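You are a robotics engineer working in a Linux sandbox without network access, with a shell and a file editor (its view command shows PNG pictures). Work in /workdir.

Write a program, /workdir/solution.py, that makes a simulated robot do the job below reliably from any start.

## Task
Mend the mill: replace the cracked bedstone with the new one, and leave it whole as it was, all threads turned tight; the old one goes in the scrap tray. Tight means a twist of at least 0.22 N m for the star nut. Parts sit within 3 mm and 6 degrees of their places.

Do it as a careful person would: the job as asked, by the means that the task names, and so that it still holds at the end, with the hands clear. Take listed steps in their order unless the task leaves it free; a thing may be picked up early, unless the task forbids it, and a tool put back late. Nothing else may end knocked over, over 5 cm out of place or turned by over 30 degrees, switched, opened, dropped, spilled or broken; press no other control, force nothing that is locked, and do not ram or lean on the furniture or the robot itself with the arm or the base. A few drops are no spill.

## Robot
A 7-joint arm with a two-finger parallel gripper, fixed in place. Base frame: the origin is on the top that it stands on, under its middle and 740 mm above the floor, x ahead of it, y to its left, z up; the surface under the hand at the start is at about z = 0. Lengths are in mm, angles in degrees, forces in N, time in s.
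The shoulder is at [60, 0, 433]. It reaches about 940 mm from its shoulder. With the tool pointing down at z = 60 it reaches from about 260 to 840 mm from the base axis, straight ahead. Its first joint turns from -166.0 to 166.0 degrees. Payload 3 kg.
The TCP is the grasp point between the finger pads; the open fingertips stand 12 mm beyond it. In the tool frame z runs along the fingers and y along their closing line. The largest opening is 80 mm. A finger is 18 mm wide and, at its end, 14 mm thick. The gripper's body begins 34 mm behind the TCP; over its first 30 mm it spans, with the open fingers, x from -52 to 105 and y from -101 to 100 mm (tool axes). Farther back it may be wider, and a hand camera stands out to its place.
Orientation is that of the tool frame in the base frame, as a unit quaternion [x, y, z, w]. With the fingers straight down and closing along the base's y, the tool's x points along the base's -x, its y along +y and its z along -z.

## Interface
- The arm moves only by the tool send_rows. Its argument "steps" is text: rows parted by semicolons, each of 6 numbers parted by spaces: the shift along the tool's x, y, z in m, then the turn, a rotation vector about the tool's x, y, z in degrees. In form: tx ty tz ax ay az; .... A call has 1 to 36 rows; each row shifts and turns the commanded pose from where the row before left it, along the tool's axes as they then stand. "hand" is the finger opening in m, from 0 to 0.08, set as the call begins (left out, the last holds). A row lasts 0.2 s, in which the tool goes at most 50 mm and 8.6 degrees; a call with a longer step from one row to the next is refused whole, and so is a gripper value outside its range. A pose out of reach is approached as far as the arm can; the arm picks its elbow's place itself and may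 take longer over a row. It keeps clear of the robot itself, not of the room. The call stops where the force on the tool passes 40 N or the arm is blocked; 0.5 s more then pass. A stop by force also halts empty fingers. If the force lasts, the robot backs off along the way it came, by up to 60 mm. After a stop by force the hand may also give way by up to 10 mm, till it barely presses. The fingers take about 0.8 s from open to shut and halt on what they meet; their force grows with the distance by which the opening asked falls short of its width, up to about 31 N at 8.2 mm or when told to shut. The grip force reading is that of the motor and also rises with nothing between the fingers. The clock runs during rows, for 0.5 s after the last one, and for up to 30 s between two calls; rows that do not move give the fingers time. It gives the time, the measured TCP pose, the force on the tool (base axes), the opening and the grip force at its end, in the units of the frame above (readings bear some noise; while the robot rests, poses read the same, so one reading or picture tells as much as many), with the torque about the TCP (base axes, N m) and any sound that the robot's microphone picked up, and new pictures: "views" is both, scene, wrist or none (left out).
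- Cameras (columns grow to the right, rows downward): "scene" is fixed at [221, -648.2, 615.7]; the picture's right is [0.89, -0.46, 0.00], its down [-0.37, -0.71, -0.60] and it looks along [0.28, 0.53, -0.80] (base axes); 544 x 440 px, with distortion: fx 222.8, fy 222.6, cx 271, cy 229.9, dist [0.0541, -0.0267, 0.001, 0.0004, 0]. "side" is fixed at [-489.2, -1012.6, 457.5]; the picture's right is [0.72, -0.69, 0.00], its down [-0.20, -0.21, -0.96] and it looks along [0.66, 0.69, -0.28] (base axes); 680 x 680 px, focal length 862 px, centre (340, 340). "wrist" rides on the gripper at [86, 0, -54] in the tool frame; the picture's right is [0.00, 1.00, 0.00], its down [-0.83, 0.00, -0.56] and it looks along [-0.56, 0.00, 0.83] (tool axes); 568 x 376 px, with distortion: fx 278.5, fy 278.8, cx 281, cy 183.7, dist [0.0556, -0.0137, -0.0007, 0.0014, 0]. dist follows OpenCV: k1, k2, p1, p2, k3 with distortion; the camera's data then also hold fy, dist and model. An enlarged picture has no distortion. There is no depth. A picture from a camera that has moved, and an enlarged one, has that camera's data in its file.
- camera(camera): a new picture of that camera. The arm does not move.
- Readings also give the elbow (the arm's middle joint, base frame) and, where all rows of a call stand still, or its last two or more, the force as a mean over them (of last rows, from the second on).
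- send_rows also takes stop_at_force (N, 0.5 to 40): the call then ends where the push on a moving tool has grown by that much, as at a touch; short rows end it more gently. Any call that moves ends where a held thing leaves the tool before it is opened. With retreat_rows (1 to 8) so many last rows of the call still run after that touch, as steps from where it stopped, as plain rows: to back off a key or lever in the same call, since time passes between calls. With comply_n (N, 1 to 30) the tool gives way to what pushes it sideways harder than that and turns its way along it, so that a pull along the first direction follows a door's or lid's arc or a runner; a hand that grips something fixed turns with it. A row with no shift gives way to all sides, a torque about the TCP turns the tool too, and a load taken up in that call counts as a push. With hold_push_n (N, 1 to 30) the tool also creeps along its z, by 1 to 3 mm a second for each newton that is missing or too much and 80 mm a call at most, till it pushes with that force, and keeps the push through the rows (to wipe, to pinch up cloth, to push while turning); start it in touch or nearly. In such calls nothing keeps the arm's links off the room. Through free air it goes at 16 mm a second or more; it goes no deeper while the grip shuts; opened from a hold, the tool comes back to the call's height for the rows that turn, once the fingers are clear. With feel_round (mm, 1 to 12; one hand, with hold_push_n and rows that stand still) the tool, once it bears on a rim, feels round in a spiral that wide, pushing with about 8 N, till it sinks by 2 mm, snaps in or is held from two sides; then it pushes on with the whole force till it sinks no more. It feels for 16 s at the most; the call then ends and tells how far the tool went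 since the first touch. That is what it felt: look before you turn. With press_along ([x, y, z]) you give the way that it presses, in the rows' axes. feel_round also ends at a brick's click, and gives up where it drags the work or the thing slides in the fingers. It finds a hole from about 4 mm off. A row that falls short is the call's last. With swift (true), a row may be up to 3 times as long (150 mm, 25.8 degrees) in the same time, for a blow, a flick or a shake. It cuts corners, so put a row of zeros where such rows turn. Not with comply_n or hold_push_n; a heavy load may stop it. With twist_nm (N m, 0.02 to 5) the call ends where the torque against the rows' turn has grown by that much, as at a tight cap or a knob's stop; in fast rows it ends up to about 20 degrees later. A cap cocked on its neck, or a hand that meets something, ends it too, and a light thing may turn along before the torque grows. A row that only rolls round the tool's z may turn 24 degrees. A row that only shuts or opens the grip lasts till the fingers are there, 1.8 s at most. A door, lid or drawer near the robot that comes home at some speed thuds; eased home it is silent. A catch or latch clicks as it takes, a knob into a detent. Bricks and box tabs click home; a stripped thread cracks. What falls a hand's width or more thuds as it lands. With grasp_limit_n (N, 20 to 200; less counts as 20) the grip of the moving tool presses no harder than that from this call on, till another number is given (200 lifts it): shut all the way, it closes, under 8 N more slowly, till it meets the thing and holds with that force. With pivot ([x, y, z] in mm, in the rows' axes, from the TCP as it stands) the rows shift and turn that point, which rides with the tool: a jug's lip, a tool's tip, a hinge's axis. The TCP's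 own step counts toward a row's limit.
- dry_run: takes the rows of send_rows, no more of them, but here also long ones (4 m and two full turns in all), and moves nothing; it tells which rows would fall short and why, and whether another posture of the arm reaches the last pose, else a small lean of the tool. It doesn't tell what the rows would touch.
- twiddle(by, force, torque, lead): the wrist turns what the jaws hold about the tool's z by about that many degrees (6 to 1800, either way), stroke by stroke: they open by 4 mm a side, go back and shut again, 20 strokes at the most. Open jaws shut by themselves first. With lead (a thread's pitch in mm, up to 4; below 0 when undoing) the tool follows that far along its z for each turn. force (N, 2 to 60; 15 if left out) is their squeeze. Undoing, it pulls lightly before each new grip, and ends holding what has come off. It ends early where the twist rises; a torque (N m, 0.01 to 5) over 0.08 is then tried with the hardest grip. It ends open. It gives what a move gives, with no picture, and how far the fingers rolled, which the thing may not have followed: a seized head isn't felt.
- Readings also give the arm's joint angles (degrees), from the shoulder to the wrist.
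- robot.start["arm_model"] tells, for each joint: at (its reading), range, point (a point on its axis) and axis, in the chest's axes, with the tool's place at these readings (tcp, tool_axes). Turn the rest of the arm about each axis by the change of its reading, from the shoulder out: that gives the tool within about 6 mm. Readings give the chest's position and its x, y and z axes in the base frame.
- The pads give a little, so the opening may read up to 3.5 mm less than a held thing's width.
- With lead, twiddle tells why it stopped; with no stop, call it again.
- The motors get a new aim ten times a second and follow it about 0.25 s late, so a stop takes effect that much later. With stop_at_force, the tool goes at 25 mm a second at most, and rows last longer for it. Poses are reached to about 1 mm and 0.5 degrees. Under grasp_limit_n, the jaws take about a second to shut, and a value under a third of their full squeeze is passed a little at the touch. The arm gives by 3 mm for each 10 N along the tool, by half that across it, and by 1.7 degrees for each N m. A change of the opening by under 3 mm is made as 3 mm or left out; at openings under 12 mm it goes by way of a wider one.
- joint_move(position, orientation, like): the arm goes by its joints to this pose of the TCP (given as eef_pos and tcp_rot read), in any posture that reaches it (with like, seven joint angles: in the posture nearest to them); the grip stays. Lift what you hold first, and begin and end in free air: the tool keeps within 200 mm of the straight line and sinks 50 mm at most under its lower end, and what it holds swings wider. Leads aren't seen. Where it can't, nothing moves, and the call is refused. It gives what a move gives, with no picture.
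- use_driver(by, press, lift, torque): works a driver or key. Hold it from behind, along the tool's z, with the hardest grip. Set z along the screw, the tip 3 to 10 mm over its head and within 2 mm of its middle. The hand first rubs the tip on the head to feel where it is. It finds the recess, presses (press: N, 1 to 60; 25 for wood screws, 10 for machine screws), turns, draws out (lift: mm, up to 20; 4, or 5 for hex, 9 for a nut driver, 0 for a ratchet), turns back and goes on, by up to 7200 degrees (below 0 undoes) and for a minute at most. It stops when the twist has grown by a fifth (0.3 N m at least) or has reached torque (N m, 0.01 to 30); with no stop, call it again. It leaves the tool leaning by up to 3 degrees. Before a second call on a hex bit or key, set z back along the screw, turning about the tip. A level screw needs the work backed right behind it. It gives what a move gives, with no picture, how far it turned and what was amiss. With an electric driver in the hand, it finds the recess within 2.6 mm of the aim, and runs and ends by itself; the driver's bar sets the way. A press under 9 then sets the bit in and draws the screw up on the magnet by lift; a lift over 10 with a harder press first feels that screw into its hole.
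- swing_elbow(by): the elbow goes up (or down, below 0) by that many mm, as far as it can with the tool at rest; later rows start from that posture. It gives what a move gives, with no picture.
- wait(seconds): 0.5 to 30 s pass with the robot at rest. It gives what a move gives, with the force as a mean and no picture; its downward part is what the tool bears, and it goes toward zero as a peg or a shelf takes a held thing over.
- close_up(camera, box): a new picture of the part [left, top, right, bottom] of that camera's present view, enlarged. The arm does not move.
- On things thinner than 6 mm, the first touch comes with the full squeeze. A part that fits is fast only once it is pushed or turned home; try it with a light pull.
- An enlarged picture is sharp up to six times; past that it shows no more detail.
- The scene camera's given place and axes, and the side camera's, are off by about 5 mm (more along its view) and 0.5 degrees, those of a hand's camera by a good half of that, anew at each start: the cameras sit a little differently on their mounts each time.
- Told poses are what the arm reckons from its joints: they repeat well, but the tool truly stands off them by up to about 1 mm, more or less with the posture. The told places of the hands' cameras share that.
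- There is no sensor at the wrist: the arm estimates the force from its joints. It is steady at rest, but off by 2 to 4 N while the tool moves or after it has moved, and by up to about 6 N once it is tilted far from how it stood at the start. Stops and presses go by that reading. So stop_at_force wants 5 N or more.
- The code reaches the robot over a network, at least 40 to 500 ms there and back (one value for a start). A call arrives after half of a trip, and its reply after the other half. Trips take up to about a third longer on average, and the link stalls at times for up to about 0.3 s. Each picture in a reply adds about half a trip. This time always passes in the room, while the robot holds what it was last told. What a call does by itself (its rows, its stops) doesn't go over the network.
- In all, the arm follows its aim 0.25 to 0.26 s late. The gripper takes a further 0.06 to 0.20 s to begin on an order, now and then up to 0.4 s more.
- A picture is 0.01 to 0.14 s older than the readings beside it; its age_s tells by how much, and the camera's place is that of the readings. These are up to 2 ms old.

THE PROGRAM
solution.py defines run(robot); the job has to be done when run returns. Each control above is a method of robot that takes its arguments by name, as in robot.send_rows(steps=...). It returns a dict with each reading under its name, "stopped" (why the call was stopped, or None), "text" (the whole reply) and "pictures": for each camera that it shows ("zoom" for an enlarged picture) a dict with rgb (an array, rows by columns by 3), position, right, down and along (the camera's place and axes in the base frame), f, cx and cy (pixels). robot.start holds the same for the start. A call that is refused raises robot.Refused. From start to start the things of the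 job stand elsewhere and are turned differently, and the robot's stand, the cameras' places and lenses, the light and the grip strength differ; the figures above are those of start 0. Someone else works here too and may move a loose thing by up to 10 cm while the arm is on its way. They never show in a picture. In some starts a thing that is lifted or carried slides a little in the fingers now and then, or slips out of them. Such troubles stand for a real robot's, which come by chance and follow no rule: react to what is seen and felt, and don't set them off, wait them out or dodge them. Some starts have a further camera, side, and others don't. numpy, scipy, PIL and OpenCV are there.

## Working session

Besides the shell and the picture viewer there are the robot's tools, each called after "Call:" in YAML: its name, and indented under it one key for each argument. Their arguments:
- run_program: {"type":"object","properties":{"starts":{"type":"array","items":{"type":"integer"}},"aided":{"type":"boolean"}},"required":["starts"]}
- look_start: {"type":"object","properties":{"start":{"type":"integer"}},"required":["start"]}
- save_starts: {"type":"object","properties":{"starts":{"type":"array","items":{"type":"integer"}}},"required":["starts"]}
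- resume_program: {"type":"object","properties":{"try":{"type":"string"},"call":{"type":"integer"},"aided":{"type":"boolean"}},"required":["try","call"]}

Start 0 reads:
clock: 0.0
eef_pos: [316.2, -426.2, 405.9]
tcp_rot: [0.0, 1.0, 0.0, 0.0]
wrist_force: [0.0, -0.3, 0.0]
wrist_torque: [0.03, -0.01, 0.0]
finger_gap: 80.0
finger_force: 0.1
joint angles: [-58.0, -6.9, -0.9, 130.5, -0.1, 56.5, -58.9]
elbow: [82.1, -38.1, 757.2]
chest position: [0.1, 0.0, 433.1]
chest axes: [[1.0, 0.0, 0.0], [0.0, 1.0, 0.0], [0.0, 0.0, 1.0]]
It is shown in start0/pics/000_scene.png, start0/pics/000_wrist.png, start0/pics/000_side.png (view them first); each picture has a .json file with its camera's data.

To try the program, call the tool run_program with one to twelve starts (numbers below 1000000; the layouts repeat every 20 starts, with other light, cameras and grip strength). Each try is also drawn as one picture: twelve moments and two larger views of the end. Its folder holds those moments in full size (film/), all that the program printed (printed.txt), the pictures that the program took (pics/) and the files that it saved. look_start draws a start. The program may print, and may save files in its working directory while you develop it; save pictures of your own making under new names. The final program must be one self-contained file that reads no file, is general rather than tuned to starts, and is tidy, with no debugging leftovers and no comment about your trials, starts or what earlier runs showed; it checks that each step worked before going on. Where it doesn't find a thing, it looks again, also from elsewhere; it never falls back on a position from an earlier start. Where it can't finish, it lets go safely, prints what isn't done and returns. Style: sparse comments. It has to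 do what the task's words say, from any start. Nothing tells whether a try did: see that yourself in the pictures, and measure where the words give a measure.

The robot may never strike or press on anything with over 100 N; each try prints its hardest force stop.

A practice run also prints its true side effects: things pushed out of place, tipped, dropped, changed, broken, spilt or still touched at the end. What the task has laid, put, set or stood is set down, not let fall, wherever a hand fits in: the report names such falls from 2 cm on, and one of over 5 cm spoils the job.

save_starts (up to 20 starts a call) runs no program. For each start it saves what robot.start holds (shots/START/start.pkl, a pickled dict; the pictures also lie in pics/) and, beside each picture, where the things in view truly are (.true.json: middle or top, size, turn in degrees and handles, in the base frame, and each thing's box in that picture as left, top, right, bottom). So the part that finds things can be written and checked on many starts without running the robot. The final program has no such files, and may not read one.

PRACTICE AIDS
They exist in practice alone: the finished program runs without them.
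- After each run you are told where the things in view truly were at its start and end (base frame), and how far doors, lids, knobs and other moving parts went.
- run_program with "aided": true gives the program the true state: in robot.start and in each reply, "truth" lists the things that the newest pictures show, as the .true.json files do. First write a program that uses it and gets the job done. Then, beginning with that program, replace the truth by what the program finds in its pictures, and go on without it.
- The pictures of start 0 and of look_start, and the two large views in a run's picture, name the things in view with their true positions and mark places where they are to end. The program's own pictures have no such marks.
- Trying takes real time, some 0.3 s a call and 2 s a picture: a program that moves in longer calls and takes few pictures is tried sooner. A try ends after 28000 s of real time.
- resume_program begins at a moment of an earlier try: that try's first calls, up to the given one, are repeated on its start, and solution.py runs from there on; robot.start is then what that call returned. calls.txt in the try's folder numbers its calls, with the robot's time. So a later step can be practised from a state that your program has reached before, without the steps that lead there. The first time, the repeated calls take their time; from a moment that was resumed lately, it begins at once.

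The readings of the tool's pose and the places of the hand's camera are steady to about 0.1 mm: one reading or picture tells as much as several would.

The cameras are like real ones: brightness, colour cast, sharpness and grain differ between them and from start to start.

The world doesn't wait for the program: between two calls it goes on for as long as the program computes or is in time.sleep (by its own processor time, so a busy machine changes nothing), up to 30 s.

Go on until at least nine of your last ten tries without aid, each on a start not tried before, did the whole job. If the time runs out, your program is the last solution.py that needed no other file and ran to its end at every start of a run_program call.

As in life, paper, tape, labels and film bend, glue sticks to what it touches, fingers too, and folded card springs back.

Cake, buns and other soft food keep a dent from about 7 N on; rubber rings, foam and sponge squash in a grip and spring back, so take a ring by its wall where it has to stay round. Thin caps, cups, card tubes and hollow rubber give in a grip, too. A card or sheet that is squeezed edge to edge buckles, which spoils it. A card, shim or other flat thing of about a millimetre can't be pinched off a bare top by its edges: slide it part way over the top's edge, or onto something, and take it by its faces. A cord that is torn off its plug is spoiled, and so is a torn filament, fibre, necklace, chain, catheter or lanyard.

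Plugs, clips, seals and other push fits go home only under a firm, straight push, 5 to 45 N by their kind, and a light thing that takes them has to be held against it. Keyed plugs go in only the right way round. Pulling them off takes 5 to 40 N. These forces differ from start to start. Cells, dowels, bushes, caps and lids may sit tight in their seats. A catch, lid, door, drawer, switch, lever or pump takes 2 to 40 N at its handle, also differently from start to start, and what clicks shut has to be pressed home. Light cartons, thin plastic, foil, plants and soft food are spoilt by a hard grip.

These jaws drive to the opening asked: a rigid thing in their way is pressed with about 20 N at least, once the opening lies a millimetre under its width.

```bash
cd /workdir; ls -laR . | head -50; cat start0/pics/*.json; nproc; free -g; python3 -V; pip list 2>/dev/null
```

```text
.:
total 16
drwxr-xr-x  4 agent agent 4096 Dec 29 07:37 .
drwxr-xr-x 22 root  root  4096 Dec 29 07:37 ..
drwxr-xr-x  2 agent agent 4096 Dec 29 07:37 pics
drwxr-xr-x  3 agent agent 4096 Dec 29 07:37 start0

./pics:
total 8
drwxr-xr-x 2 agent agent 4096 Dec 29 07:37 .
drwxr-xr-x 4 agent agent 4096 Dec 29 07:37 ..

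./start0:
total 12
drwxr-xr-x 3 agent agent 4096 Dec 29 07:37 .
drwxr-xr-x 4 agent agent 4096 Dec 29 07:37 ..
drwxr-xr-x 2 agent agent 4096 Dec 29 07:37 pics

./start0/pics:
total 1088
drwxr-xr-x 2 agent agent   4096 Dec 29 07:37 .
drwxr-xr-x 3 agent agent   4096 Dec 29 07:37 ..
-rw-r--r-- 1 agent agent    270 Jan  1  1970 000_scene.json
-rw-r--r-- 1 agent agent 289719 Jan  1  1970 000_scene.png
-rw-r--r-- 1 agent agent    195 Jan  1  1970 000_side.json
-rw-r--r-- 1 agent agent 551665 Jan  1  1970 000_side.png
-rw-r--r-- 1 agent agent    273 Jan  1  1970 000_wrist.json
-rw-r--r-- 1 agent agent 247180 Jan  1  1970 000_wrist.png
{"position": [221.0, -648.2, 615.7], "right": [0.8876, -0.4607, 0.0], "down": [-0.369, -0.711, -0.5986], "along": [0.2757, 0.5313, -0.8011], "f": 222.8, "cx": 271.0, "cy": 229.9, "fy": 222.6, "dist": [0.0541, -0.0267, 0.001, 0.0004, 0], "model": "radial", "age_s": 0.06}{"position": [-489.2, -1012.6, 457.5], "right": [0.724, -0.6898, 0.0], "down": [-0.1966, -0.2063, -0.9585], "along": [0.6612, 0.694, -0.285], "f": 862.5, "cx": 340.0, "cy": 340.0, "age_s": 0.085}{"position": [228.5, -425.8, 461.7], "right": [-0.0005, 1.0, 0.0013], "down": [0.8283, -0.0002, 0.5602], "along": [0.5602, 0.0013, -0.8283], "f": 278.5, "cx": 281.0, "cy": 183.7, "fy": 278.8, "dist": [0.0556, -0.0137, -0.0007, 0.0014, 0], "model": "radial", "age_s": 0.034}2
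               total        used        free      shared  buff/cache   available
Mem:               3           0           3           0           0           3
Swap:              0           0           0
Python 3.13.15
```

View /workdir/start0/pics/000_scene.png

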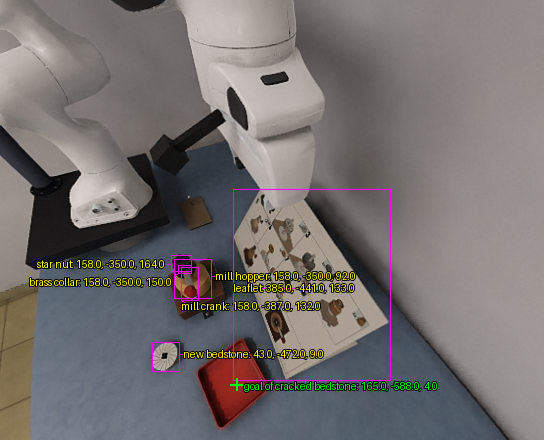

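View /workdir/start0/pics/000_wrist.png

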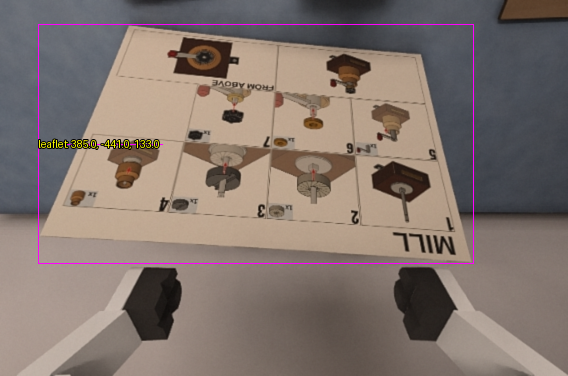

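View /workdir/start0/pics/000_side.png

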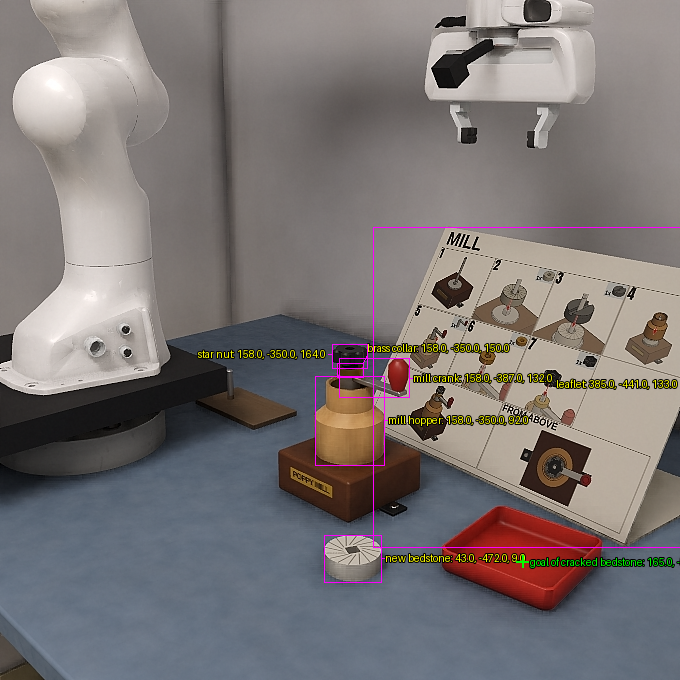

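Call:
save_starts:
  starts: [0,1,2,3,4,5,6,7,8,9,10,11,12,13,14,15,16,17,18,19]

```text
shots/0: start.pkl, pics/000_scene.true.json, pics/000_wrist.true.json, pics/000_side.true.json
shots/1: start.pkl, pics/000_scene.true.json, pics/000_wrist.true.json, pics/000_side.true.json
shots/2: start.pkl, pics/000_scene.true.json, pics/000_wrist.true.json, pics/000_side.true.json
shots/3: start.pkl, pics/000_scene.true.json, pics/000_wrist.true.json, pics/000_side.true.json
shots/4: start.pkl, pics/000_scene.true.json, pics/000_wrist.true.json, pics/000_side.true.json
shots/5: start.pkl, pics/000_scene.true.json, pics/000_wrist.true.json, pics/000_side.true.json
shots/6: start.pkl, pics/000_scene.true.json, pics/000_wrist.true.json, pics/000_side.true.json
shots/7: start.pkl, pics/000_scene.true.json, pics/000_wrist.true.json, pics/000_side.true.json
shots/8: start.pkl, pics/000_scene.true.json, pics/000_wrist.true.json, pics/000_side.true.json
shots/9: start.pkl, pics/000_scene.true.json, pics/000_wrist.true.json, pics/000_side.true.json
shots/10: start.pkl, pics/000_scene.true.json, pics/000_wrist.true.json, pics/000_side.true.json
shots/11: start.pkl, pics/000_scene.true.json, pics/000_wrist.true.json, pics/000_side.true.json
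shots/12: start.pkl, pics/000_scene.true.json, pics/000_wrist.true.json, pics/000_side.true.json
shots/13: start.pkl, pics/000_scene.true.json, pics/000_wrist.true.json, pics/000_side.true.json
shots/14: start.pkl, pics/000_scene.true.json, pics/000_wrist.true.json, pics/000_side.true.json
shots/15: start.pkl, pics/000_scene.true.json, pics/000_wrist.true.json, pics/000_side.true.json
shots/16: start.pkl, pics/000_scene.true.json, pics/000_wrist.true.json, pics/000_side.true.json
shots/17: start.pkl, pics/000_scene.true.json, pics/000_wrist.true.json, pics/000_side.true.json
shots/18: start.pkl, pics/000_scene.true.json, pics/000_wrist.true.json, pics/000_side.true.json
shots/19: start.pkl, pics/000_scene.true.json, pics/000_wrist.true.json, pics/000_side.true.json
```

Call:
look_start:
  start: 1

```text
clock: 0.0
eef_pos: [527.1, 172.5, 365.2]
tcp_rot: [-0.001, 1.0, -0.001, -0.001]
wrist_force: [-0.1, 0.0, 0.0]
wrist_torque: [0.0, 0.0, -0.01]
finger_gap: 80.0
finger_force: 0.0
joint angles: [19.2, -3.8, 1.1, 133.4, 0.1, 50.5, 20.1]
elbow: [118.1, 22.0, 753.8]
chest position: [0.1, -0.0, 433.0]
chest axes: [[1.0, 0.0, 0.0], [0.0, 1.0, 0.0], [0.0, 0.0, 1.0]]
pictures: runs/002_start1/pics/000_scene.png, runs/002_start1/pics/000_wrist.png, runs/002_start1/pics/000_side.png
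```

```bash
cd /workdir; ls shots/0 shots/0/pics; cat shots/0/pics/*.true.json; python3 -c "
import pickle
d=pickle.load(open('shots/0/start.pkl','rb'))
for k,v in d.items():
    if k=='pictures':
        for c,p in v.items():
            print(c,{a:(b if a!='rgb' else b.shape) for a,b in p.items()})
    else: print(k,repr(v))
"; python3 -c "
import numpy,scipy,cv2,PIL; print(numpy.__version__,scipy.__version__,cv2.__version__,PIL.__version__)
try:
    import matplotlib; print('mpl')
except Exception as e: print(e)"
```

```text
shots/0:
pics
start.pkl

shots/0/pics:
000_scene.json
000_scene.png
000_scene.true.json
000_side.json
000_side.png
000_side.true.json
000_wrist.json
000_wrist.png
000_wrist.true.json
{"time_s": 0.0, "things": [{"name": "new bedstone", "centre": [43.0, -472.0, 9.0], "size": [55.0, 55.0, 18.0], "yaw": 65.0, "tilt": 0, "foot_top_z": [0.0, 18.0], "box": [152, 342, 179, 371]}, {"name": "mill hopper", "centre": [158.0, -350.0, 92.0], "size": [80.0, 80.0, 84.0], "yaw": -90.0, "tilt": 0, "foot_top_z": [50.0, 134.0], "box": [174, 259, 211, 298]}, {"name": "mill crank", "centre": [158.0, -387.0, 132.0], "size": [97.0, 23.0, 94.0], "yaw": -90.0, "tilt": 0, "foot_top_z": [85.0, 178.0], "box": [181, 267, 198, 300]}, {"name": "brass collar", "centre": [158.0, -350.0, 150.0], "size": [30.0, 30.0, 8.0], "yaw": -90.0, "tilt": 0, "foot_top_z": [146.0, 154.0], "box": [178, 265, 191, 273]}, {"name": "star nut", "centre": [158.0, -350.0, 164.0], "size": [40.0, 36.0, 20.0], "yaw": -90.0, "tilt": 0, "foot_top_z": [154.0, 174.0], "box": [171, 255, 191, 271]}, {"name": "scrap tray", "top": [165.0, -588.0, 4.0], "size": [114.0, 114.0], "yaw": 97.0}, {"name": "leaflet", "centre": [385.0, -441.0, 133.0], "size": [420.0, 193.0, 265.0], "yaw": -95.0, "tilt": 0, "foot_top_z":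 [0.0, 265.0], "box": [233, 189, 390, 380]}]}{"time_s": 0.0, "things": [{"name": "new bedstone", "centre": [43.0, -472.0, 9.0], "size": [55.0, 55.0, 18.0], "yaw": 65.0, "tilt": 0, "foot_top_z": [0.0, 18.0], "box": [324, 535, 381, 582]}, {"name": "mill hopper", "centre": [158.0, -350.0, 92.0], "size": [80.0, 80.0, 84.0], "yaw": -90.0, "tilt": 0, "foot_top_z": [50.0, 134.0], "box": [315, 376, 384, 465]}, {"name": "mill crank", "centre": [158.0, -387.0, 132.0], "size": [97.0, 23.0, 94.0], "yaw": -90.0, "tilt": 0, "foot_top_z": [85.0, 178.0], "box": [339, 358, 409, 397]}, {"name": "brass collar", "centre": [158.0, -350.0, 150.0], "size": [30.0, 30.0, 8.0], "yaw": -90.0, "tilt": 0, "foot_top_z": [146.0, 154.0], "box": [337, 363, 363, 377]}, {"name": "star nut", "centre": [158.0, -350.0, 164.0], "size": [40.0, 36.0, 20.0], "yaw": -90.0, "tilt": 0, "foot_top_z": [154.0, 174.0], "box": [332, 344, 367, 368]}, {"name": "scrap tray", "top": [165.0, -588.0, 4.0], "size": [114.0, 114.0], "yaw": 97.0}, {"name": "leaflet", "centre": [385.0, -441.0, 133.0], "size": [420.0, 193.0, 265.0], "yaw": -95.0, "tilt": 0, "foot_top_z": [0.0, 265.0], "box": [373, 227, 680, 547]}]}{"time_s": 0.0, "things": [{"name": "new bedstone", "centre": [43.0, -472.0, 9.0], "size": [55.0, 55.0, 18.0], "yaw": 65.0, "tilt": 0, "foot_top_z": [0.0, 18.0]}, {"name": "mill hopper", "centre": [158.0, -350.0, 92.0], "size": [80.0, 80.0, 84.0], "yaw": -90.0, "tilt": 0, "foot_top_z": [50.0, 134.0]}, {"name": "mill crank", "centre": [158.0, -387.0, 132.0], "size": [97.0, 23.0, 94.0], "yaw": -90.0, "tilt": 0, "foot_top_z": [85.0, 178.0]}, {"name": "brass collar", "centre": [158.0, -350.0, 150.0], "size": [30.0, 30.0, 8.0], "yaw": -90.0, "tilt": 0, "foot_top_z": [146.0, 154.0]}, {"name": "star nut", "centre": [158.0, -350.0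, 164.0], "size": [40.0, 36.0, 20.0], "yaw": -90.0, "tilt": 0, "foot_top_z": [154.0, 174.0]}, {"name": "scrap tray", "top": [165.0, -588.0, 4.0], "size": [114.0, 114.0], "yaw": 97.0}, {"name": "leaflet", "centre": [385.0, -441.0, 133.0], "size": [420.0, 193.0, 265.0], "yaw": -95.0, "tilt": 0, "foot_top_z": [0.0, 265.0], "box": [38, 24, 473, 263]}]}stopped None
text 'clock: 0.0\neef_pos: [316.2, -426.2, 405.9]\ntcp_rot: [0.0, 1.0, 0.0, 0.0]\nwrist_force: [0.0, -0.3, 0.0]\nwrist_torque: [0.03, -0.01, 0.0]\nfinger_gap: 80.0\nfinger_force: 0.1\njoint angles: [-58.0, -6.9, -0.9, 130.5, -0.1, 56.5, -58.9]\nelbow: [82.1, -38.1, 757.2]\nchest position: [0.1, 0.0, 433.1]\nchest axes: [[1.0, 0.0, 0.0], [0.0, 1.0, 0.0], [0.0, 0.0, 1.0]]'
clock 0.0
eef_pos [316.2, -426.2, 405.9]
tcp_rot [0.0, 1.0, 0.0, 0.0]
wrist_force [0.0, -0.3, 0.0]
wrist_torque [0.03, -0.01, 0.0]
finger_gap 80.0
finger_force 0.1
joint angles [-58.0, -6.9, -0.9, 130.5, -0.1, 56.5, -58.9]
elbow [82.1, -38.1, 757.2]
chest position [0.1, 0.0, 433.1]
chest axes [[1.0, 0.0, 0.0], [0.0, 1.0, 0.0], [0.0, 0.0, 1.0]]
scene {'position': array([ 221. , -648.2,  615.7]), 'right': array([ 0.8876, -0.4607,  0.    ]), 'down': array([-0.369 , -0.711 , -0.5986]), 'along': array([ 0.2757,  0.5313, -0.8011]), 'f': 222.8, 'cx': 271.0, 'cy': 229.9, 'fy': 222.6, 'dist': array([ 0.0541, -0.0267,  0.001 ,  0.0004,  0.    ]), 'model': 'radial', 'age_s': 0.06, 'rgb': (440, 544, 3)}
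wrist {'position': array([ 228.5, -425.8,  461.7]), 'right': array([-5.0e-04,  1.0e+00,  1.3e-03]), 'down': array([ 8.283e-01, -2.000e-04,  5.602e-01]), 'along': array([ 0.5602,  0.0013, -0.8283]), 'f': 278.5, 'cx': 281.0, 'cy': 183.7, 'fy': 278.8, 'dist': array([ 0.0556, -0.0137, -0.0007,  0.0014,  0.    ]), 'model': 'radial', 'age_s': 0.034, 'rgb': (376, 568, 3)}
side {'position': array([ -489.2, -1012.6,   457.5]), 'right': array([ 0.724 , -0.6898,  0.    ]), 'down': array([-0.1966, -0.2063, -0.9585]), 'along': array([ 0.6612,  0.694 , -0.285 ]), 'f': 862.5, 'cx': 340.0, 'cy': 340.0, 'age_s': 0.085, 'rgb': (680, 680, 3)}
arm_model {'at': [-58.03, -6.94, -0.93, 130.5, -0.15, 56.46, -58.85], 'range': [[-164.0, 164.0], [-99.0, 99.0], [-164.0, 164.0], [6.0, 174.0], [-164.0, 164.0], [-33.0, 179.0], [-209.0, 119.0]], 'point': [[60.0, 0.0, 0.0], [60.0, 0.0, 0.0], [39.8, 32.4, 313.7], [82.0, -37.8, 323.7], [270.8, -350.9, 180.1], [270.8, -350.9, 180.1], [316.2, -426.2, 73.1]], 'axis': [[0.0, 0.0, 1.0], [0.8484, 0.5294, 0.0], [-0.0639, 0.1025, 0.9927], [0.8568, 0.5157, 0.002], [0.4306, -0.7133, -0.5529], [0.856, 0.5169, -0.0002], [-0.0005, 0.0004, -1.0]], 'slides': [False, False, False, False, False, False, False], 'tcp': [316.2, -426.1, -26.9], 'tool_axes': [[-1.0, 0.0004, 0.0005], [0.0004, 1.0, 0.0004], [-0.0005, 0.0004, -1.0]]}
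2.3.5 1.16.1 4.12.0 12.3.0
No module named 'matplotlib'
```

View /workdir/runs/002_start1/pics/000_side.png

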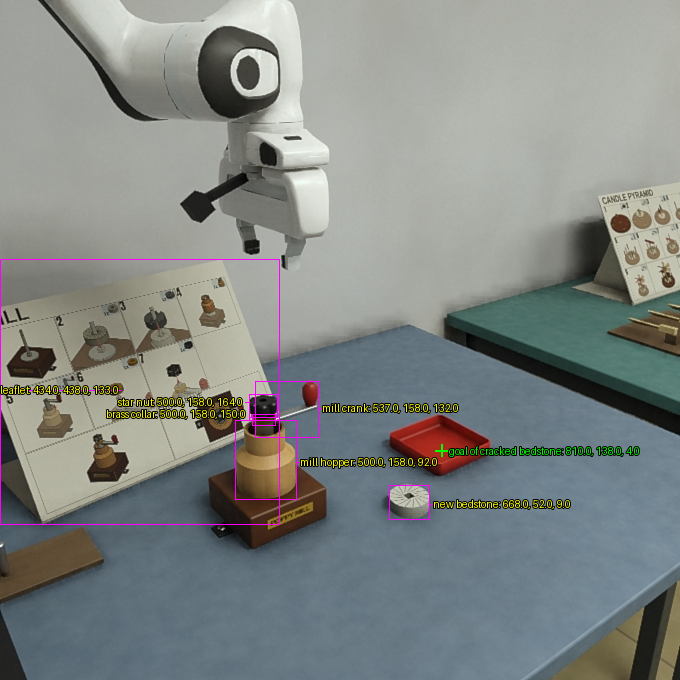

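```bash
cd /workdir; mkdir -p my; cat > my/sheet.py <<'E'
import pickle,json,numpy as np,cv2
for cam,sz in (('scene',(544,440)),('side',(480,480)),('wrist',(568,376))):
    ims=[]
    for s in range(20):
        d=pickle.load(open(f'shots/{s}/start.pkl','rb'))
        im=d['pictures'][cam]['rgb'][...,::-1].copy() if cam in d['pictures'] else np.zeros((10,10,3),np.uint8)
        im=cv2.resize(im,sz); cv2.putText(im,str(s),(5,25),0,.8,(0,255,255),2); ims.append(im)
    for k in range(2):
        a=ims[10*k:10*k+10]+[ims[0]*0]*2
        cv2.imwrite(f'my/sheet_{cam}{k}.png',np.vstack([np.hstack(a[4*i:4*i+4]) for i in range(3)]))
for s in range(20):
    d=pickle.load(open(f'shots/{s}/start.pkl','rb'))
    T={}
    for c in d['pictures']:
        for t in json.load(open(f'shots/{s}/pics/000_{c}.true.json'))['things']: T[t['name']]=t
    print(s,d['eef_pos'],d['tcp_rot'],d['joint angles'],list(d['pictures']),d['pictures']['scene']['position'],d['pictures']['scene']['rgb'].shape,d['pictures']['scene']['f'],d['pictures']['wrist']['f'])
    for n,t in T.items(): print('    ',n,t.get('centre',t.get('top')),t['size'],t['yaw'])
E
python3 my/sheet.py
```

```text
0 [316.2, -426.2, 405.9] [0.0, 1.0, 0.0, 0.0] [-58.0, -6.9, -0.9, 130.5, -0.1, 56.5, -58.9] ['scene', 'wrist', 'side'] [ 221.  -648.2  615.7] (440, 544, 3) 222.8 278.5
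     new bedstone [43.0, -472.0, 9.0] [55.0, 55.0, 18.0] 65.0
     mill hopper [158.0, -350.0, 92.0] [80.0, 80.0, 84.0] -90.0
     mill crank [158.0, -387.0, 132.0] [97.0, 23.0, 94.0] -90.0
     brass collar [158.0, -350.0, 150.0] [30.0, 30.0, 8.0] -90.0
     star nut [158.0, -350.0, 164.0] [40.0, 36.0, 20.0] -90.0
     scrap tray [165.0, -588.0, 4.0] [114.0, 114.0] 97.0
     leaflet [385.0, -441.0, 133.0] [420.0, 193.0, 265.0] -95.0
1 [527.1, 172.5, 365.2] [-0.001, 1.0, -0.001, -0.001] [19.2, -3.8, 1.1, 133.4, 0.1, 50.5, 20.1] ['scene', 'wrist', 'side'] [ 400.1 -646.8  777.1] (440, 544, 3) 280.5 278.5
     new bedstone [668.0, 52.0, 9.0] [55.0, 55.0, 18.0] -93.0
     runner stone [500.0, 158.0, 81.0] [56.0, 56.0, 18.0] 0.0
     mill hopper [500.0, 158.0, 92.0] [80.0, 80.0, 84.0] 0.0
     mill crank [537.0, 158.0, 132.0] [97.0, 23.0, 94.0] 0.0
     brass collar [500.0, 158.0, 150.0] [30.0, 30.0, 8.0] 0.0
     star nut [500.0, 158.0, 164.0] [40.0, 36.0, 20.0] 0.0
     scrap tray [810.0, 138.0, 4.0] [114.0, 114.0] 0.0
     leaflet [434.0, 438.0, 133.0] [420.0, 193.0, 265.0] 8.0
2 [325.7, -253.7, 458.3] [0.0, 1.0, 0.0, 0.0] [-27.0, -34.7, -14.8, 146.8, -9.1, 67.3, -35.7] ['scene', 'wrist', 'side'] [ 400.8 -496.7  617.6] (440, 544, 3) 228.0 278.5
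     new bedstone [647.0, 8.0, 9.0] [55.0, 55.0, 18.0] 52.0
     mill hopper [550.0, 108.0, 92.0] [80.0, 80.0, 84.0] 0.0
     mill crank [587.0, 108.0, 132.0] [97.0, 23.0, 94.0] 0.0
     brass collar [550.0, 108.0, 150.0] [30.0, 30.0, 8.0] 0.0
     star nut [550.0, 108.0, 164.0] [40.0, 36.0, 20.0] 0.0
     scrap tray [788.0, 81.0, 4.0] [114.0, 114.0] 144.0
3 [178.7, 517.8, 410.0] [0.0, 1.0, 0.0, 0.0] [76.7, -1.5, 0.4, 123.6, 0.0, 58.0, 77.1] ['scene', 'wrist', 'side'] [220.6 498.5 775.4] (440, 544, 3) 236.7 278.5
     new bedstone [500.0, 339.0, 9.0] [55.0, 55.0, 18.0] 65.0
     runner stone [400.0, 258.0, 81.0] [56.0, 56.0, 18.0] 0.0
     mill hopper [400.0, 258.0, 92.0] [80.0, 80.0, 84.0] 0.0
     mill crank [437.0, 258.0, 132.0] [97.0, 23.0, 94.0] 0.0
     brass collar [400.0, 258.0, 150.0] [30.0, 30.0, 8.0] 0.0
     star nut [400.0, 258.0, 164.0] [40.0, 36.0, 20.0] 0.0
     scrap tray [710.0, 238.0, 4.0] [114.0, 114.0] 0.0
4 [385.1, -336.5, 359.4] [0.0, 1.0, 0.0, 0.001] [-45.5, -8.2, -0.5, 139.5, 0.0, 48.6, -46.0] ['scene', 'wrist', 'side'] [  52.4 -647.7  617.4] (440, 544, 3) 268.6 278.5
     new bedstone [600.0, -84.0, 9.0] [55.0, 55.0, 18.0] 120.0
     mill hopper [450.0, 58.0, 92.0] [80.0, 80.0, 84.0] 0.0
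     mill crank [487.0, 58.0, 132.0] [97.0, 23.0, 94.0] 0.0
     brass collar [450.0, 58.0, 150.0] [30.0, 30.0, 8.0] 0.0
     star nut [450.0, 58.0, 164.0] [40.0, 36.0, 20.0] 0.0
     scrap tray [760.0, 38.0, 4.0] [114.0, 114.0] 0.0
5 [114.2, -492.4, 396.8] [0.0, 1.0, 0.0, 0.0] [-83.6, -6.6, -0.1, 131.6, 0.0, 55.0, -83.7] ['scene', 'wrist', 'side'] [ 220.9 -648.5  775.4] (440, 544, 3) 236.4 278.5
     new bedstone [497.0, -553.0, 9.0] [55.0, 55.0, 18.0] 37.0
     mill hopper [465.0, -313.0, 92.0] [80.0, 80.0, 84.0] -45.0
     mill crank [491.0, -339.0, 132.0] [97.0, 23.0, 94.0] -45.0
     brass collar [465.0, -313.0, 150.0] [30.0, 30.0, 8.0] -45.0
     star nut [465.0, -313.0, 164.0] [40.0, 36.0, 20.0] -45.0
     scrap tray [670.0, -546.0, 4.0] [114.0, 114.0] -45.0
6 [374.7, 408.1, 357.0] [0.0, 1.0, 0.0, 0.0] [51.4, -0.2, 0.9, 130.5, 0.0, 49.7, 52.3] ['scene', 'wrist', 'side'] [ 221.5 -647.3  776.9] (440, 544, 3) 282.7 278.5
     new bedstone [681.0, 5.0, 9.0] [55.0, 55.0, 18.0] 130.0
     mill hopper [550.0, 158.0, 92.0] [80.0, 80.0, 84.0] 0.0
     mill crank [587.0, 158.0, 132.0] [97.0, 23.0, 94.0] 0.0
     brass collar [550.0, 158.0, 150.0] [30.0, 30.0, 8.0] 0.0
     star nut [550.0, 158.0, 164.0] [40.0, 36.0, 20.0] 0.0
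     scrap tray [860.0, 138.0, 4.0] [114.0, 114.0] 0.0
     leaflet [570.0, 409.0, 133.0] [420.0, 193.0, 265.0] 2.0
     peg board [260.0, 228.0, 27.0] [140.0, 80.0, 53.0] 0.0
7 [449.5, 58.0, 400.2] [-0.001, 1.0, 0.0, 0.0] [5.5, -24.9, 2.8, 149.0, 1.4, 55.9, 7.2] ['scene', 'wrist', 'side'] [ 399.9 -646.8  616.9] (440, 544, 3) 260.0 278.5
     new bedstone [579.0, 115.0, 9.0] [55.0, 55.0, 18.0] -26.0
     runner stone [450.0, 58.0, 81.0] [56.0, 56.0, 18.0] 0.0
     mill hopper [450.0, 58.0, 92.0] [80.0, 80.0, 84.0] 0.0
     mill crank [487.0, 58.0, 132.0] [97.0, 23.0, 94.0] 0.0
     brass collar [450.0, 58.0, 150.0] [30.0, 30.0, 8.0] 0.0
     star nut [450.0, 58.0, 164.0] [40.0, 36.0, 20.0] 0.0
     scrap tray [760.0, 38.0, 4.0] [114.0, 114.0] 0.0
     leaflet [358.0, 328.0, 133.0] [420.0, 193.0, 265.0] -2.0
8 [476.0, 93.8, 424.0] [0.0, 1.0, 0.0, 0.0] [10.5, -20.5, 2.1, 141.5, 0.9, 59.0, 12.0] ['scene', 'wrist', 'side'] [ 401.1 -648.   775.9] (440, 544, 3) 227.1 278.5
     new bedstone [736.0, 41.0, 9.0] [55.0, 55.0, 18.0] 0.0
     runner stone [500.0, 158.0, 81.0] [56.0, 56.0, 18.0] 0.0
     mill hopper [500.0, 158.0, 92.0] [80.0, 80.0, 84.0] 0.0
     mill crank [537.0, 158.0, 132.0] [97.0, 23.0, 94.0] 0.0
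     brass collar [500.0, 158.0, 150.0] [30.0, 30.0, 8.0] 0.0
     star nut [500.0, 158.0, 164.0] [40.0, 36.0, 20.0] 0.0
     scrap tray [710.0, 185.0, 4.0] [114.0, 114.0] 120.0
9 [411.6, 257.3, 445.4] [0.0, 1.0, 0.0, 0.0] [35.6, -20.0, 0.5, 137.7, 0.1, 62.2, 36.1] ['scene', 'wrist', 'side'] [ 400.3 -644.4  776.2] (440, 544, 3) 227.1 278.5
     new bedstone [635.0, -14.0, 9.0] [55.0, 55.0, 18.0] 142.0
     runner stone [450.0, 108.0, 81.0] [56.0, 56.0, 18.0] 0.0
     mill hopper [450.0, 108.0, 92.0] [80.0, 80.0, 84.0] 0.0
     mill crank [487.0, 108.0, 132.0] [97.0, 23.0, 94.0] 0.0
     brass collar [450.0, 108.0, 150.0] [30.0, 30.0, 8.0] 0.0
     star nut [450.0, 108.0, 164.0] [40.0, 36.0, 20.0] 0.0
     scrap tray [668.0, 127.0, 4.0] [114.0, 114.0] 152.0
     leaflet [363.0, 367.0, 133.0] [420.0, 193.0, 265.0] 11.0
10 [416.8, 146.9, 449.8] [0.0, 1.0, 0.0, 0.0] [19.9, -29.5, 2.2, 145.2, 1.2, 64.4, 21.3] ['scene', 'wrist', 'side'] [ 400.  -647.   776.7] (440, 544, 3) 281.4 278.5
     new bedstone [670.0, 93.0, 9.0] [55.0, 55.0, 18.0] -153.0
     runner stone [500.0, 158.0, 81.0] [56.0, 56.0, 18.0] 0.0
     mill hopper [500.0, 158.0, 92.0] [80.0, 80.0, 84.0] 0.0
     mill crank [537.0, 158.0, 132.0] [97.0, 23.0, 94.0] 0.0
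     brass collar [500.0, 158.0, 150.0] [30.0, 30.0, 8.0] 0.0
     star nut [500.0, 158.0, 164.0] [40.0, 36.0, 20.0] 0.0
     scrap tray [810.0, 138.0, 4.0] [114.0, 114.0] 0.0
11 [404.6, 42.9, 455.5] [-0.001, 1.0, 0.0, 0.0] [19.7, -38.3, -11.1, 150.0, -7.4, 67.9, 13.7] ['scene', 'wrist', 'side'] [400.  497.1 616.4] (440, 544, 3) 231.0 278.5
     new bedstone [498.0, 256.0, 9.0] [55.0, 55.0, 18.0] -165.0
     runner stone [350.0, 208.0, 81.0] [56.0, 56.0, 18.0] 0.0
     mill hopper [350.0, 208.0, 92.0] [80.0, 80.0, 84.0] 0.0
     mill crank [387.0, 208.0, 132.0] [97.0, 23.0, 94.0] 0.0
     brass collar [350.0, 208.0, 150.0] [30.0, 30.0, 8.0] 0.0
     star nut [350.0, 208.0, 164.0] [40.0, 36.0, 20.0] 0.0
     scrap tray [660.0, 188.0, 4.0] [114.0, 114.0] 0.0
12 [438.0, 209.4, 383.3] [-0.001, 1.0, 0.0, 0.0] [27.0, -16.5, 2.0, 144.1, 0.7, 52.4, 28.4] ['scene', 'wrist', 'side'] [ 221.2 -497.4  776.5] (440, 544, 3) 250.9 278.5
     new bedstone [563.0, -103.0, 9.0] [55.0, 55.0, 18.0] -100.0
     runner stone [500.0, 58.0, 81.0] [56.0, 56.0, 18.0] 0.0
     mill hopper [500.0, 58.0, 92.0] [80.0, 80.0, 84.0] 0.0
     mill crank [537.0, 58.0, 132.0] [97.0, 23.0, 94.0] 0.0
     brass collar [500.0, 58.0, 150.0] [30.0, 30.0, 8.0] 0.0
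     star nut [500.0, 58.0, 164.0] [40.0, 36.0, 20.0] 0.0
     scrap tray [810.0, 38.0, 4.0] [114.0, 114.0] 0.0
     leaflet [527.0, 339.0, 133.0] [420.0, 193.0, 265.0] 0.0
     peg board [210.0, 128.0, 27.0] [140.0, 80.0, 53.0] 0.0
13 [138.9, 460.9, 442.6] [0.0, 1.0, 0.0, 0.0] [77.6, -14.2, 2.6, 132.5, 0.7, 61.7, 79.7] ['scene', 'wrist', 'side'] [398.7 499.4 775.3] (440, 544, 3) 276.1 278.5
     new bedstone [401.0, 296.0, 9.0] [55.0, 55.0, 18.0] -160.0
     runner stone [171.0, 324.0, 81.0] [56.0, 56.0, 18.0] 45.0
     mill hopper [171.0, 324.0, 92.0] [80.0, 80.0, 84.0] 45.0
     mill crank [197.0, 350.0, 132.0] [97.0, 23.0, 94.0] 45.0
     brass collar [171.0, 324.0, 150.0] [30.0, 30.0, 8.0] 45.0
     star nut [171.0, 324.0, 164.0] [40.0, 36.0, 20.0] 45.0
     scrap tray [313.0, 467.0, 4.0] [114.0, 114.0] -108.0
     leaflet [50.0, 610.0, 133.0] [420.0, 193.0, 265.0] 37.0
14 [411.0, 52.3, 456.6] [0.001, 1.0, 0.0, 0.0] [21.1, -36.7, -11.1, 148.8, -7.2, 67.5, 14.9] ['scene', 'wrist', 'side'] [  51.9 -498.2  776.2] (440, 544, 3) 262.0 278.5
     new bedstone [591.0, 137.0, 9.0] [55.0, 55.0, 18.0] 67.0
     runner stone [350.0, 108.0, 81.0] [56.0, 56.0, 18.0] 0.0
     mill hopper [350.0, 108.0, 92.0] [80.0, 80.0, 84.0] 0.0
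     mill crank [387.0, 108.0, 132.0] [97.0, 23.0, 94.0] 0.0
     brass collar [350.0, 108.0, 150.0] [30.0, 30.0, 8.0] 0.0
     star nut [350.0, 108.0, 164.0] [40.0, 36.0, 20.0] 0.0
     scrap tray [585.0, -18.0, 4.0] [114.0, 114.0] -80.0
15 [529.2, 56.5, 429.1] [0.0, 1.0, 0.001, -0.001] [4.1, -12.6, 2.6, 133.0, 0.7, 59.6, 6.3] ['scene', 'wrist', 'side'] [ 401.3 -498.4  775.7] (440, 544, 3) 232.9 278.5
     new bedstone [450.0, 15.0, 9.0] [55.0, 55.0, 18.0] 105.0
     runner stone [450.0, 158.0, 81.0] [56.0, 56.0, 18.0] 0.0
     mill hopper [450.0, 158.0, 92.0] [80.0, 80.0, 84.0] 0.0
     mill crank [487.0, 158.0, 132.0] [97.0, 23.0, 94.0] 0.0
     brass collar [450.0, 158.0, 150.0] [30.0, 30.0, 8.0] 0.0
     star nut [450.0, 158.0, 164.0] [40.0, 36.0, 20.0] 0.0
     scrap tray [760.0, 138.0, 4.0] [114.0, 114.0] 0.0
16 [377.5, -111.2, 409.5] [0.001, 1.0, 0.0, 0.0] [1.5, -39.6, -19.9, 156.6, -14.2, 62.0, -7.3] ['scene', 'wrist', 'side'] [  52.4 -499.1  776.1] (440, 544, 3) 247.4 278.5
     new bedstone [421.0, -404.0, 9.0] [55.0, 55.0, 18.0] -120.0
     runner stone [501.0, -277.0, 81.0] [56.0, 56.0, 18.0] -45.0
     mill hopper [501.0, -277.0, 92.0] [80.0, 80.0, 84.0] -45.0
     mill crank [526.0, -303.0, 132.0] [97.0, 23.0, 94.0] -45.0
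     brass collar [501.0, -277.0, 150.0] [30.0, 30.0, 8.0] -45.0
     star nut [501.0, -277.0, 164.0] [40.0, 36.0, 20.0] -45.0
     scrap tray [706.0, -511.0, 4.0] [114.0, 114.0] -45.0
     peg board [345.0, -23.0, 27.0] [140.0, 80.0, 53.0] -45.0
     leaflet [677.0, -107.0, 133.0] [420.0, 193.0, 265.0] -48.0
17 [420.3, -280.1, 447.5] [-0.001, 1.0, -0.001, 0.001] [-0.1, -20.3, -34.9, 133.9, -12.9, 63.5, -27.6] ['scene', 'wrist', 'side'] [  51.2 -647.1  617. ] (440, 544, 3) 277.8 278.5
     new bedstone [574.0, -173.0, 9.0] [55.0, 55.0, 18.0] 73.0
     runner stone [430.0, -65.0, 81.0] [56.0, 56.0, 18.0] -45.0
     mill hopper [430.0, -65.0, 92.0] [80.0, 80.0, 84.0] -45.0
     mill crank [456.0, -91.0, 132.0] [97.0, 23.0, 94.0] -45.0
     brass collar [430.0, -65.0, 150.0] [30.0, 30.0, 8.0] -45.0
     star nut [430.0, -65.0, 164.0] [40.0, 36.0, 20.0] -45.0
     scrap tray [635.0, -299.0, 4.0] [114.0, 114.0] -45.0
18 [106.0, -391.3, 390.9] [0.0, 1.0, 0.0, 0.0] [-83.3, -24.1, 0.0, 149.9, 0.0, 54.3, -83.3] ['scene', 'wrist', 'side'] [ 219.9 -648.   775.7] (440, 544, 3) 227.0 278.5
     new bedstone [489.0, -330.0, 9.0] [55.0, 55.0, 18.0] -154.0
     mill hopper [430.0, -207.0, 92.0] [80.0, 80.0, 84.0] -45.0
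     mill crank [456.0, -232.0, 132.0] [97.0, 23.0, 94.0] -45.0
     brass collar [430.0, -207.0, 150.0] [30.0, 30.0, 8.0] -45.0
     star nut [430.0, -207.0, 164.0] [40.0, 36.0, 20.0] -45.0
     scrap tray [635.0, -440.0, 4.0] [114.0, 114.0] -45.0
19 [285.2, 280.5, 433.2] [-0.001, 1.0, 0.0, 0.0] [48.5, -34.0, 2.5, 151.0, 1.6, 62.9, 49.8] ['scene', 'wrist', 'side'] [ 399.9 -647.4  776.2] (440, 544, 3) 241.2 278.5
     new bedstone [584.0, 113.0, 9.0] [55.0, 55.0, 18.0] -90.0
     runner stone [450.0, 158.0, 81.0] [56.0, 56.0, 18.0] 0.0
     mill hopper [450.0, 158.0, 92.0] [80.0, 80.0, 84.0] 0.0
     mill crank [487.0, 158.0, 132.0] [97.0, 23.0, 94.0] 0.0
     brass collar [450.0, 158.0, 150.0] [30.0, 30.0, 8.0] 0.0
     star nut [450.0, 158.0, 164.0] [40.0, 36.0, 20.0] 0.0
     scrap tray [760.0, 138.0, 4.0] [114.0, 114.0] 0.0
     peg board [160.0, 228.0, 27.0] [140.0, 80.0, 53.0] 0.0
```

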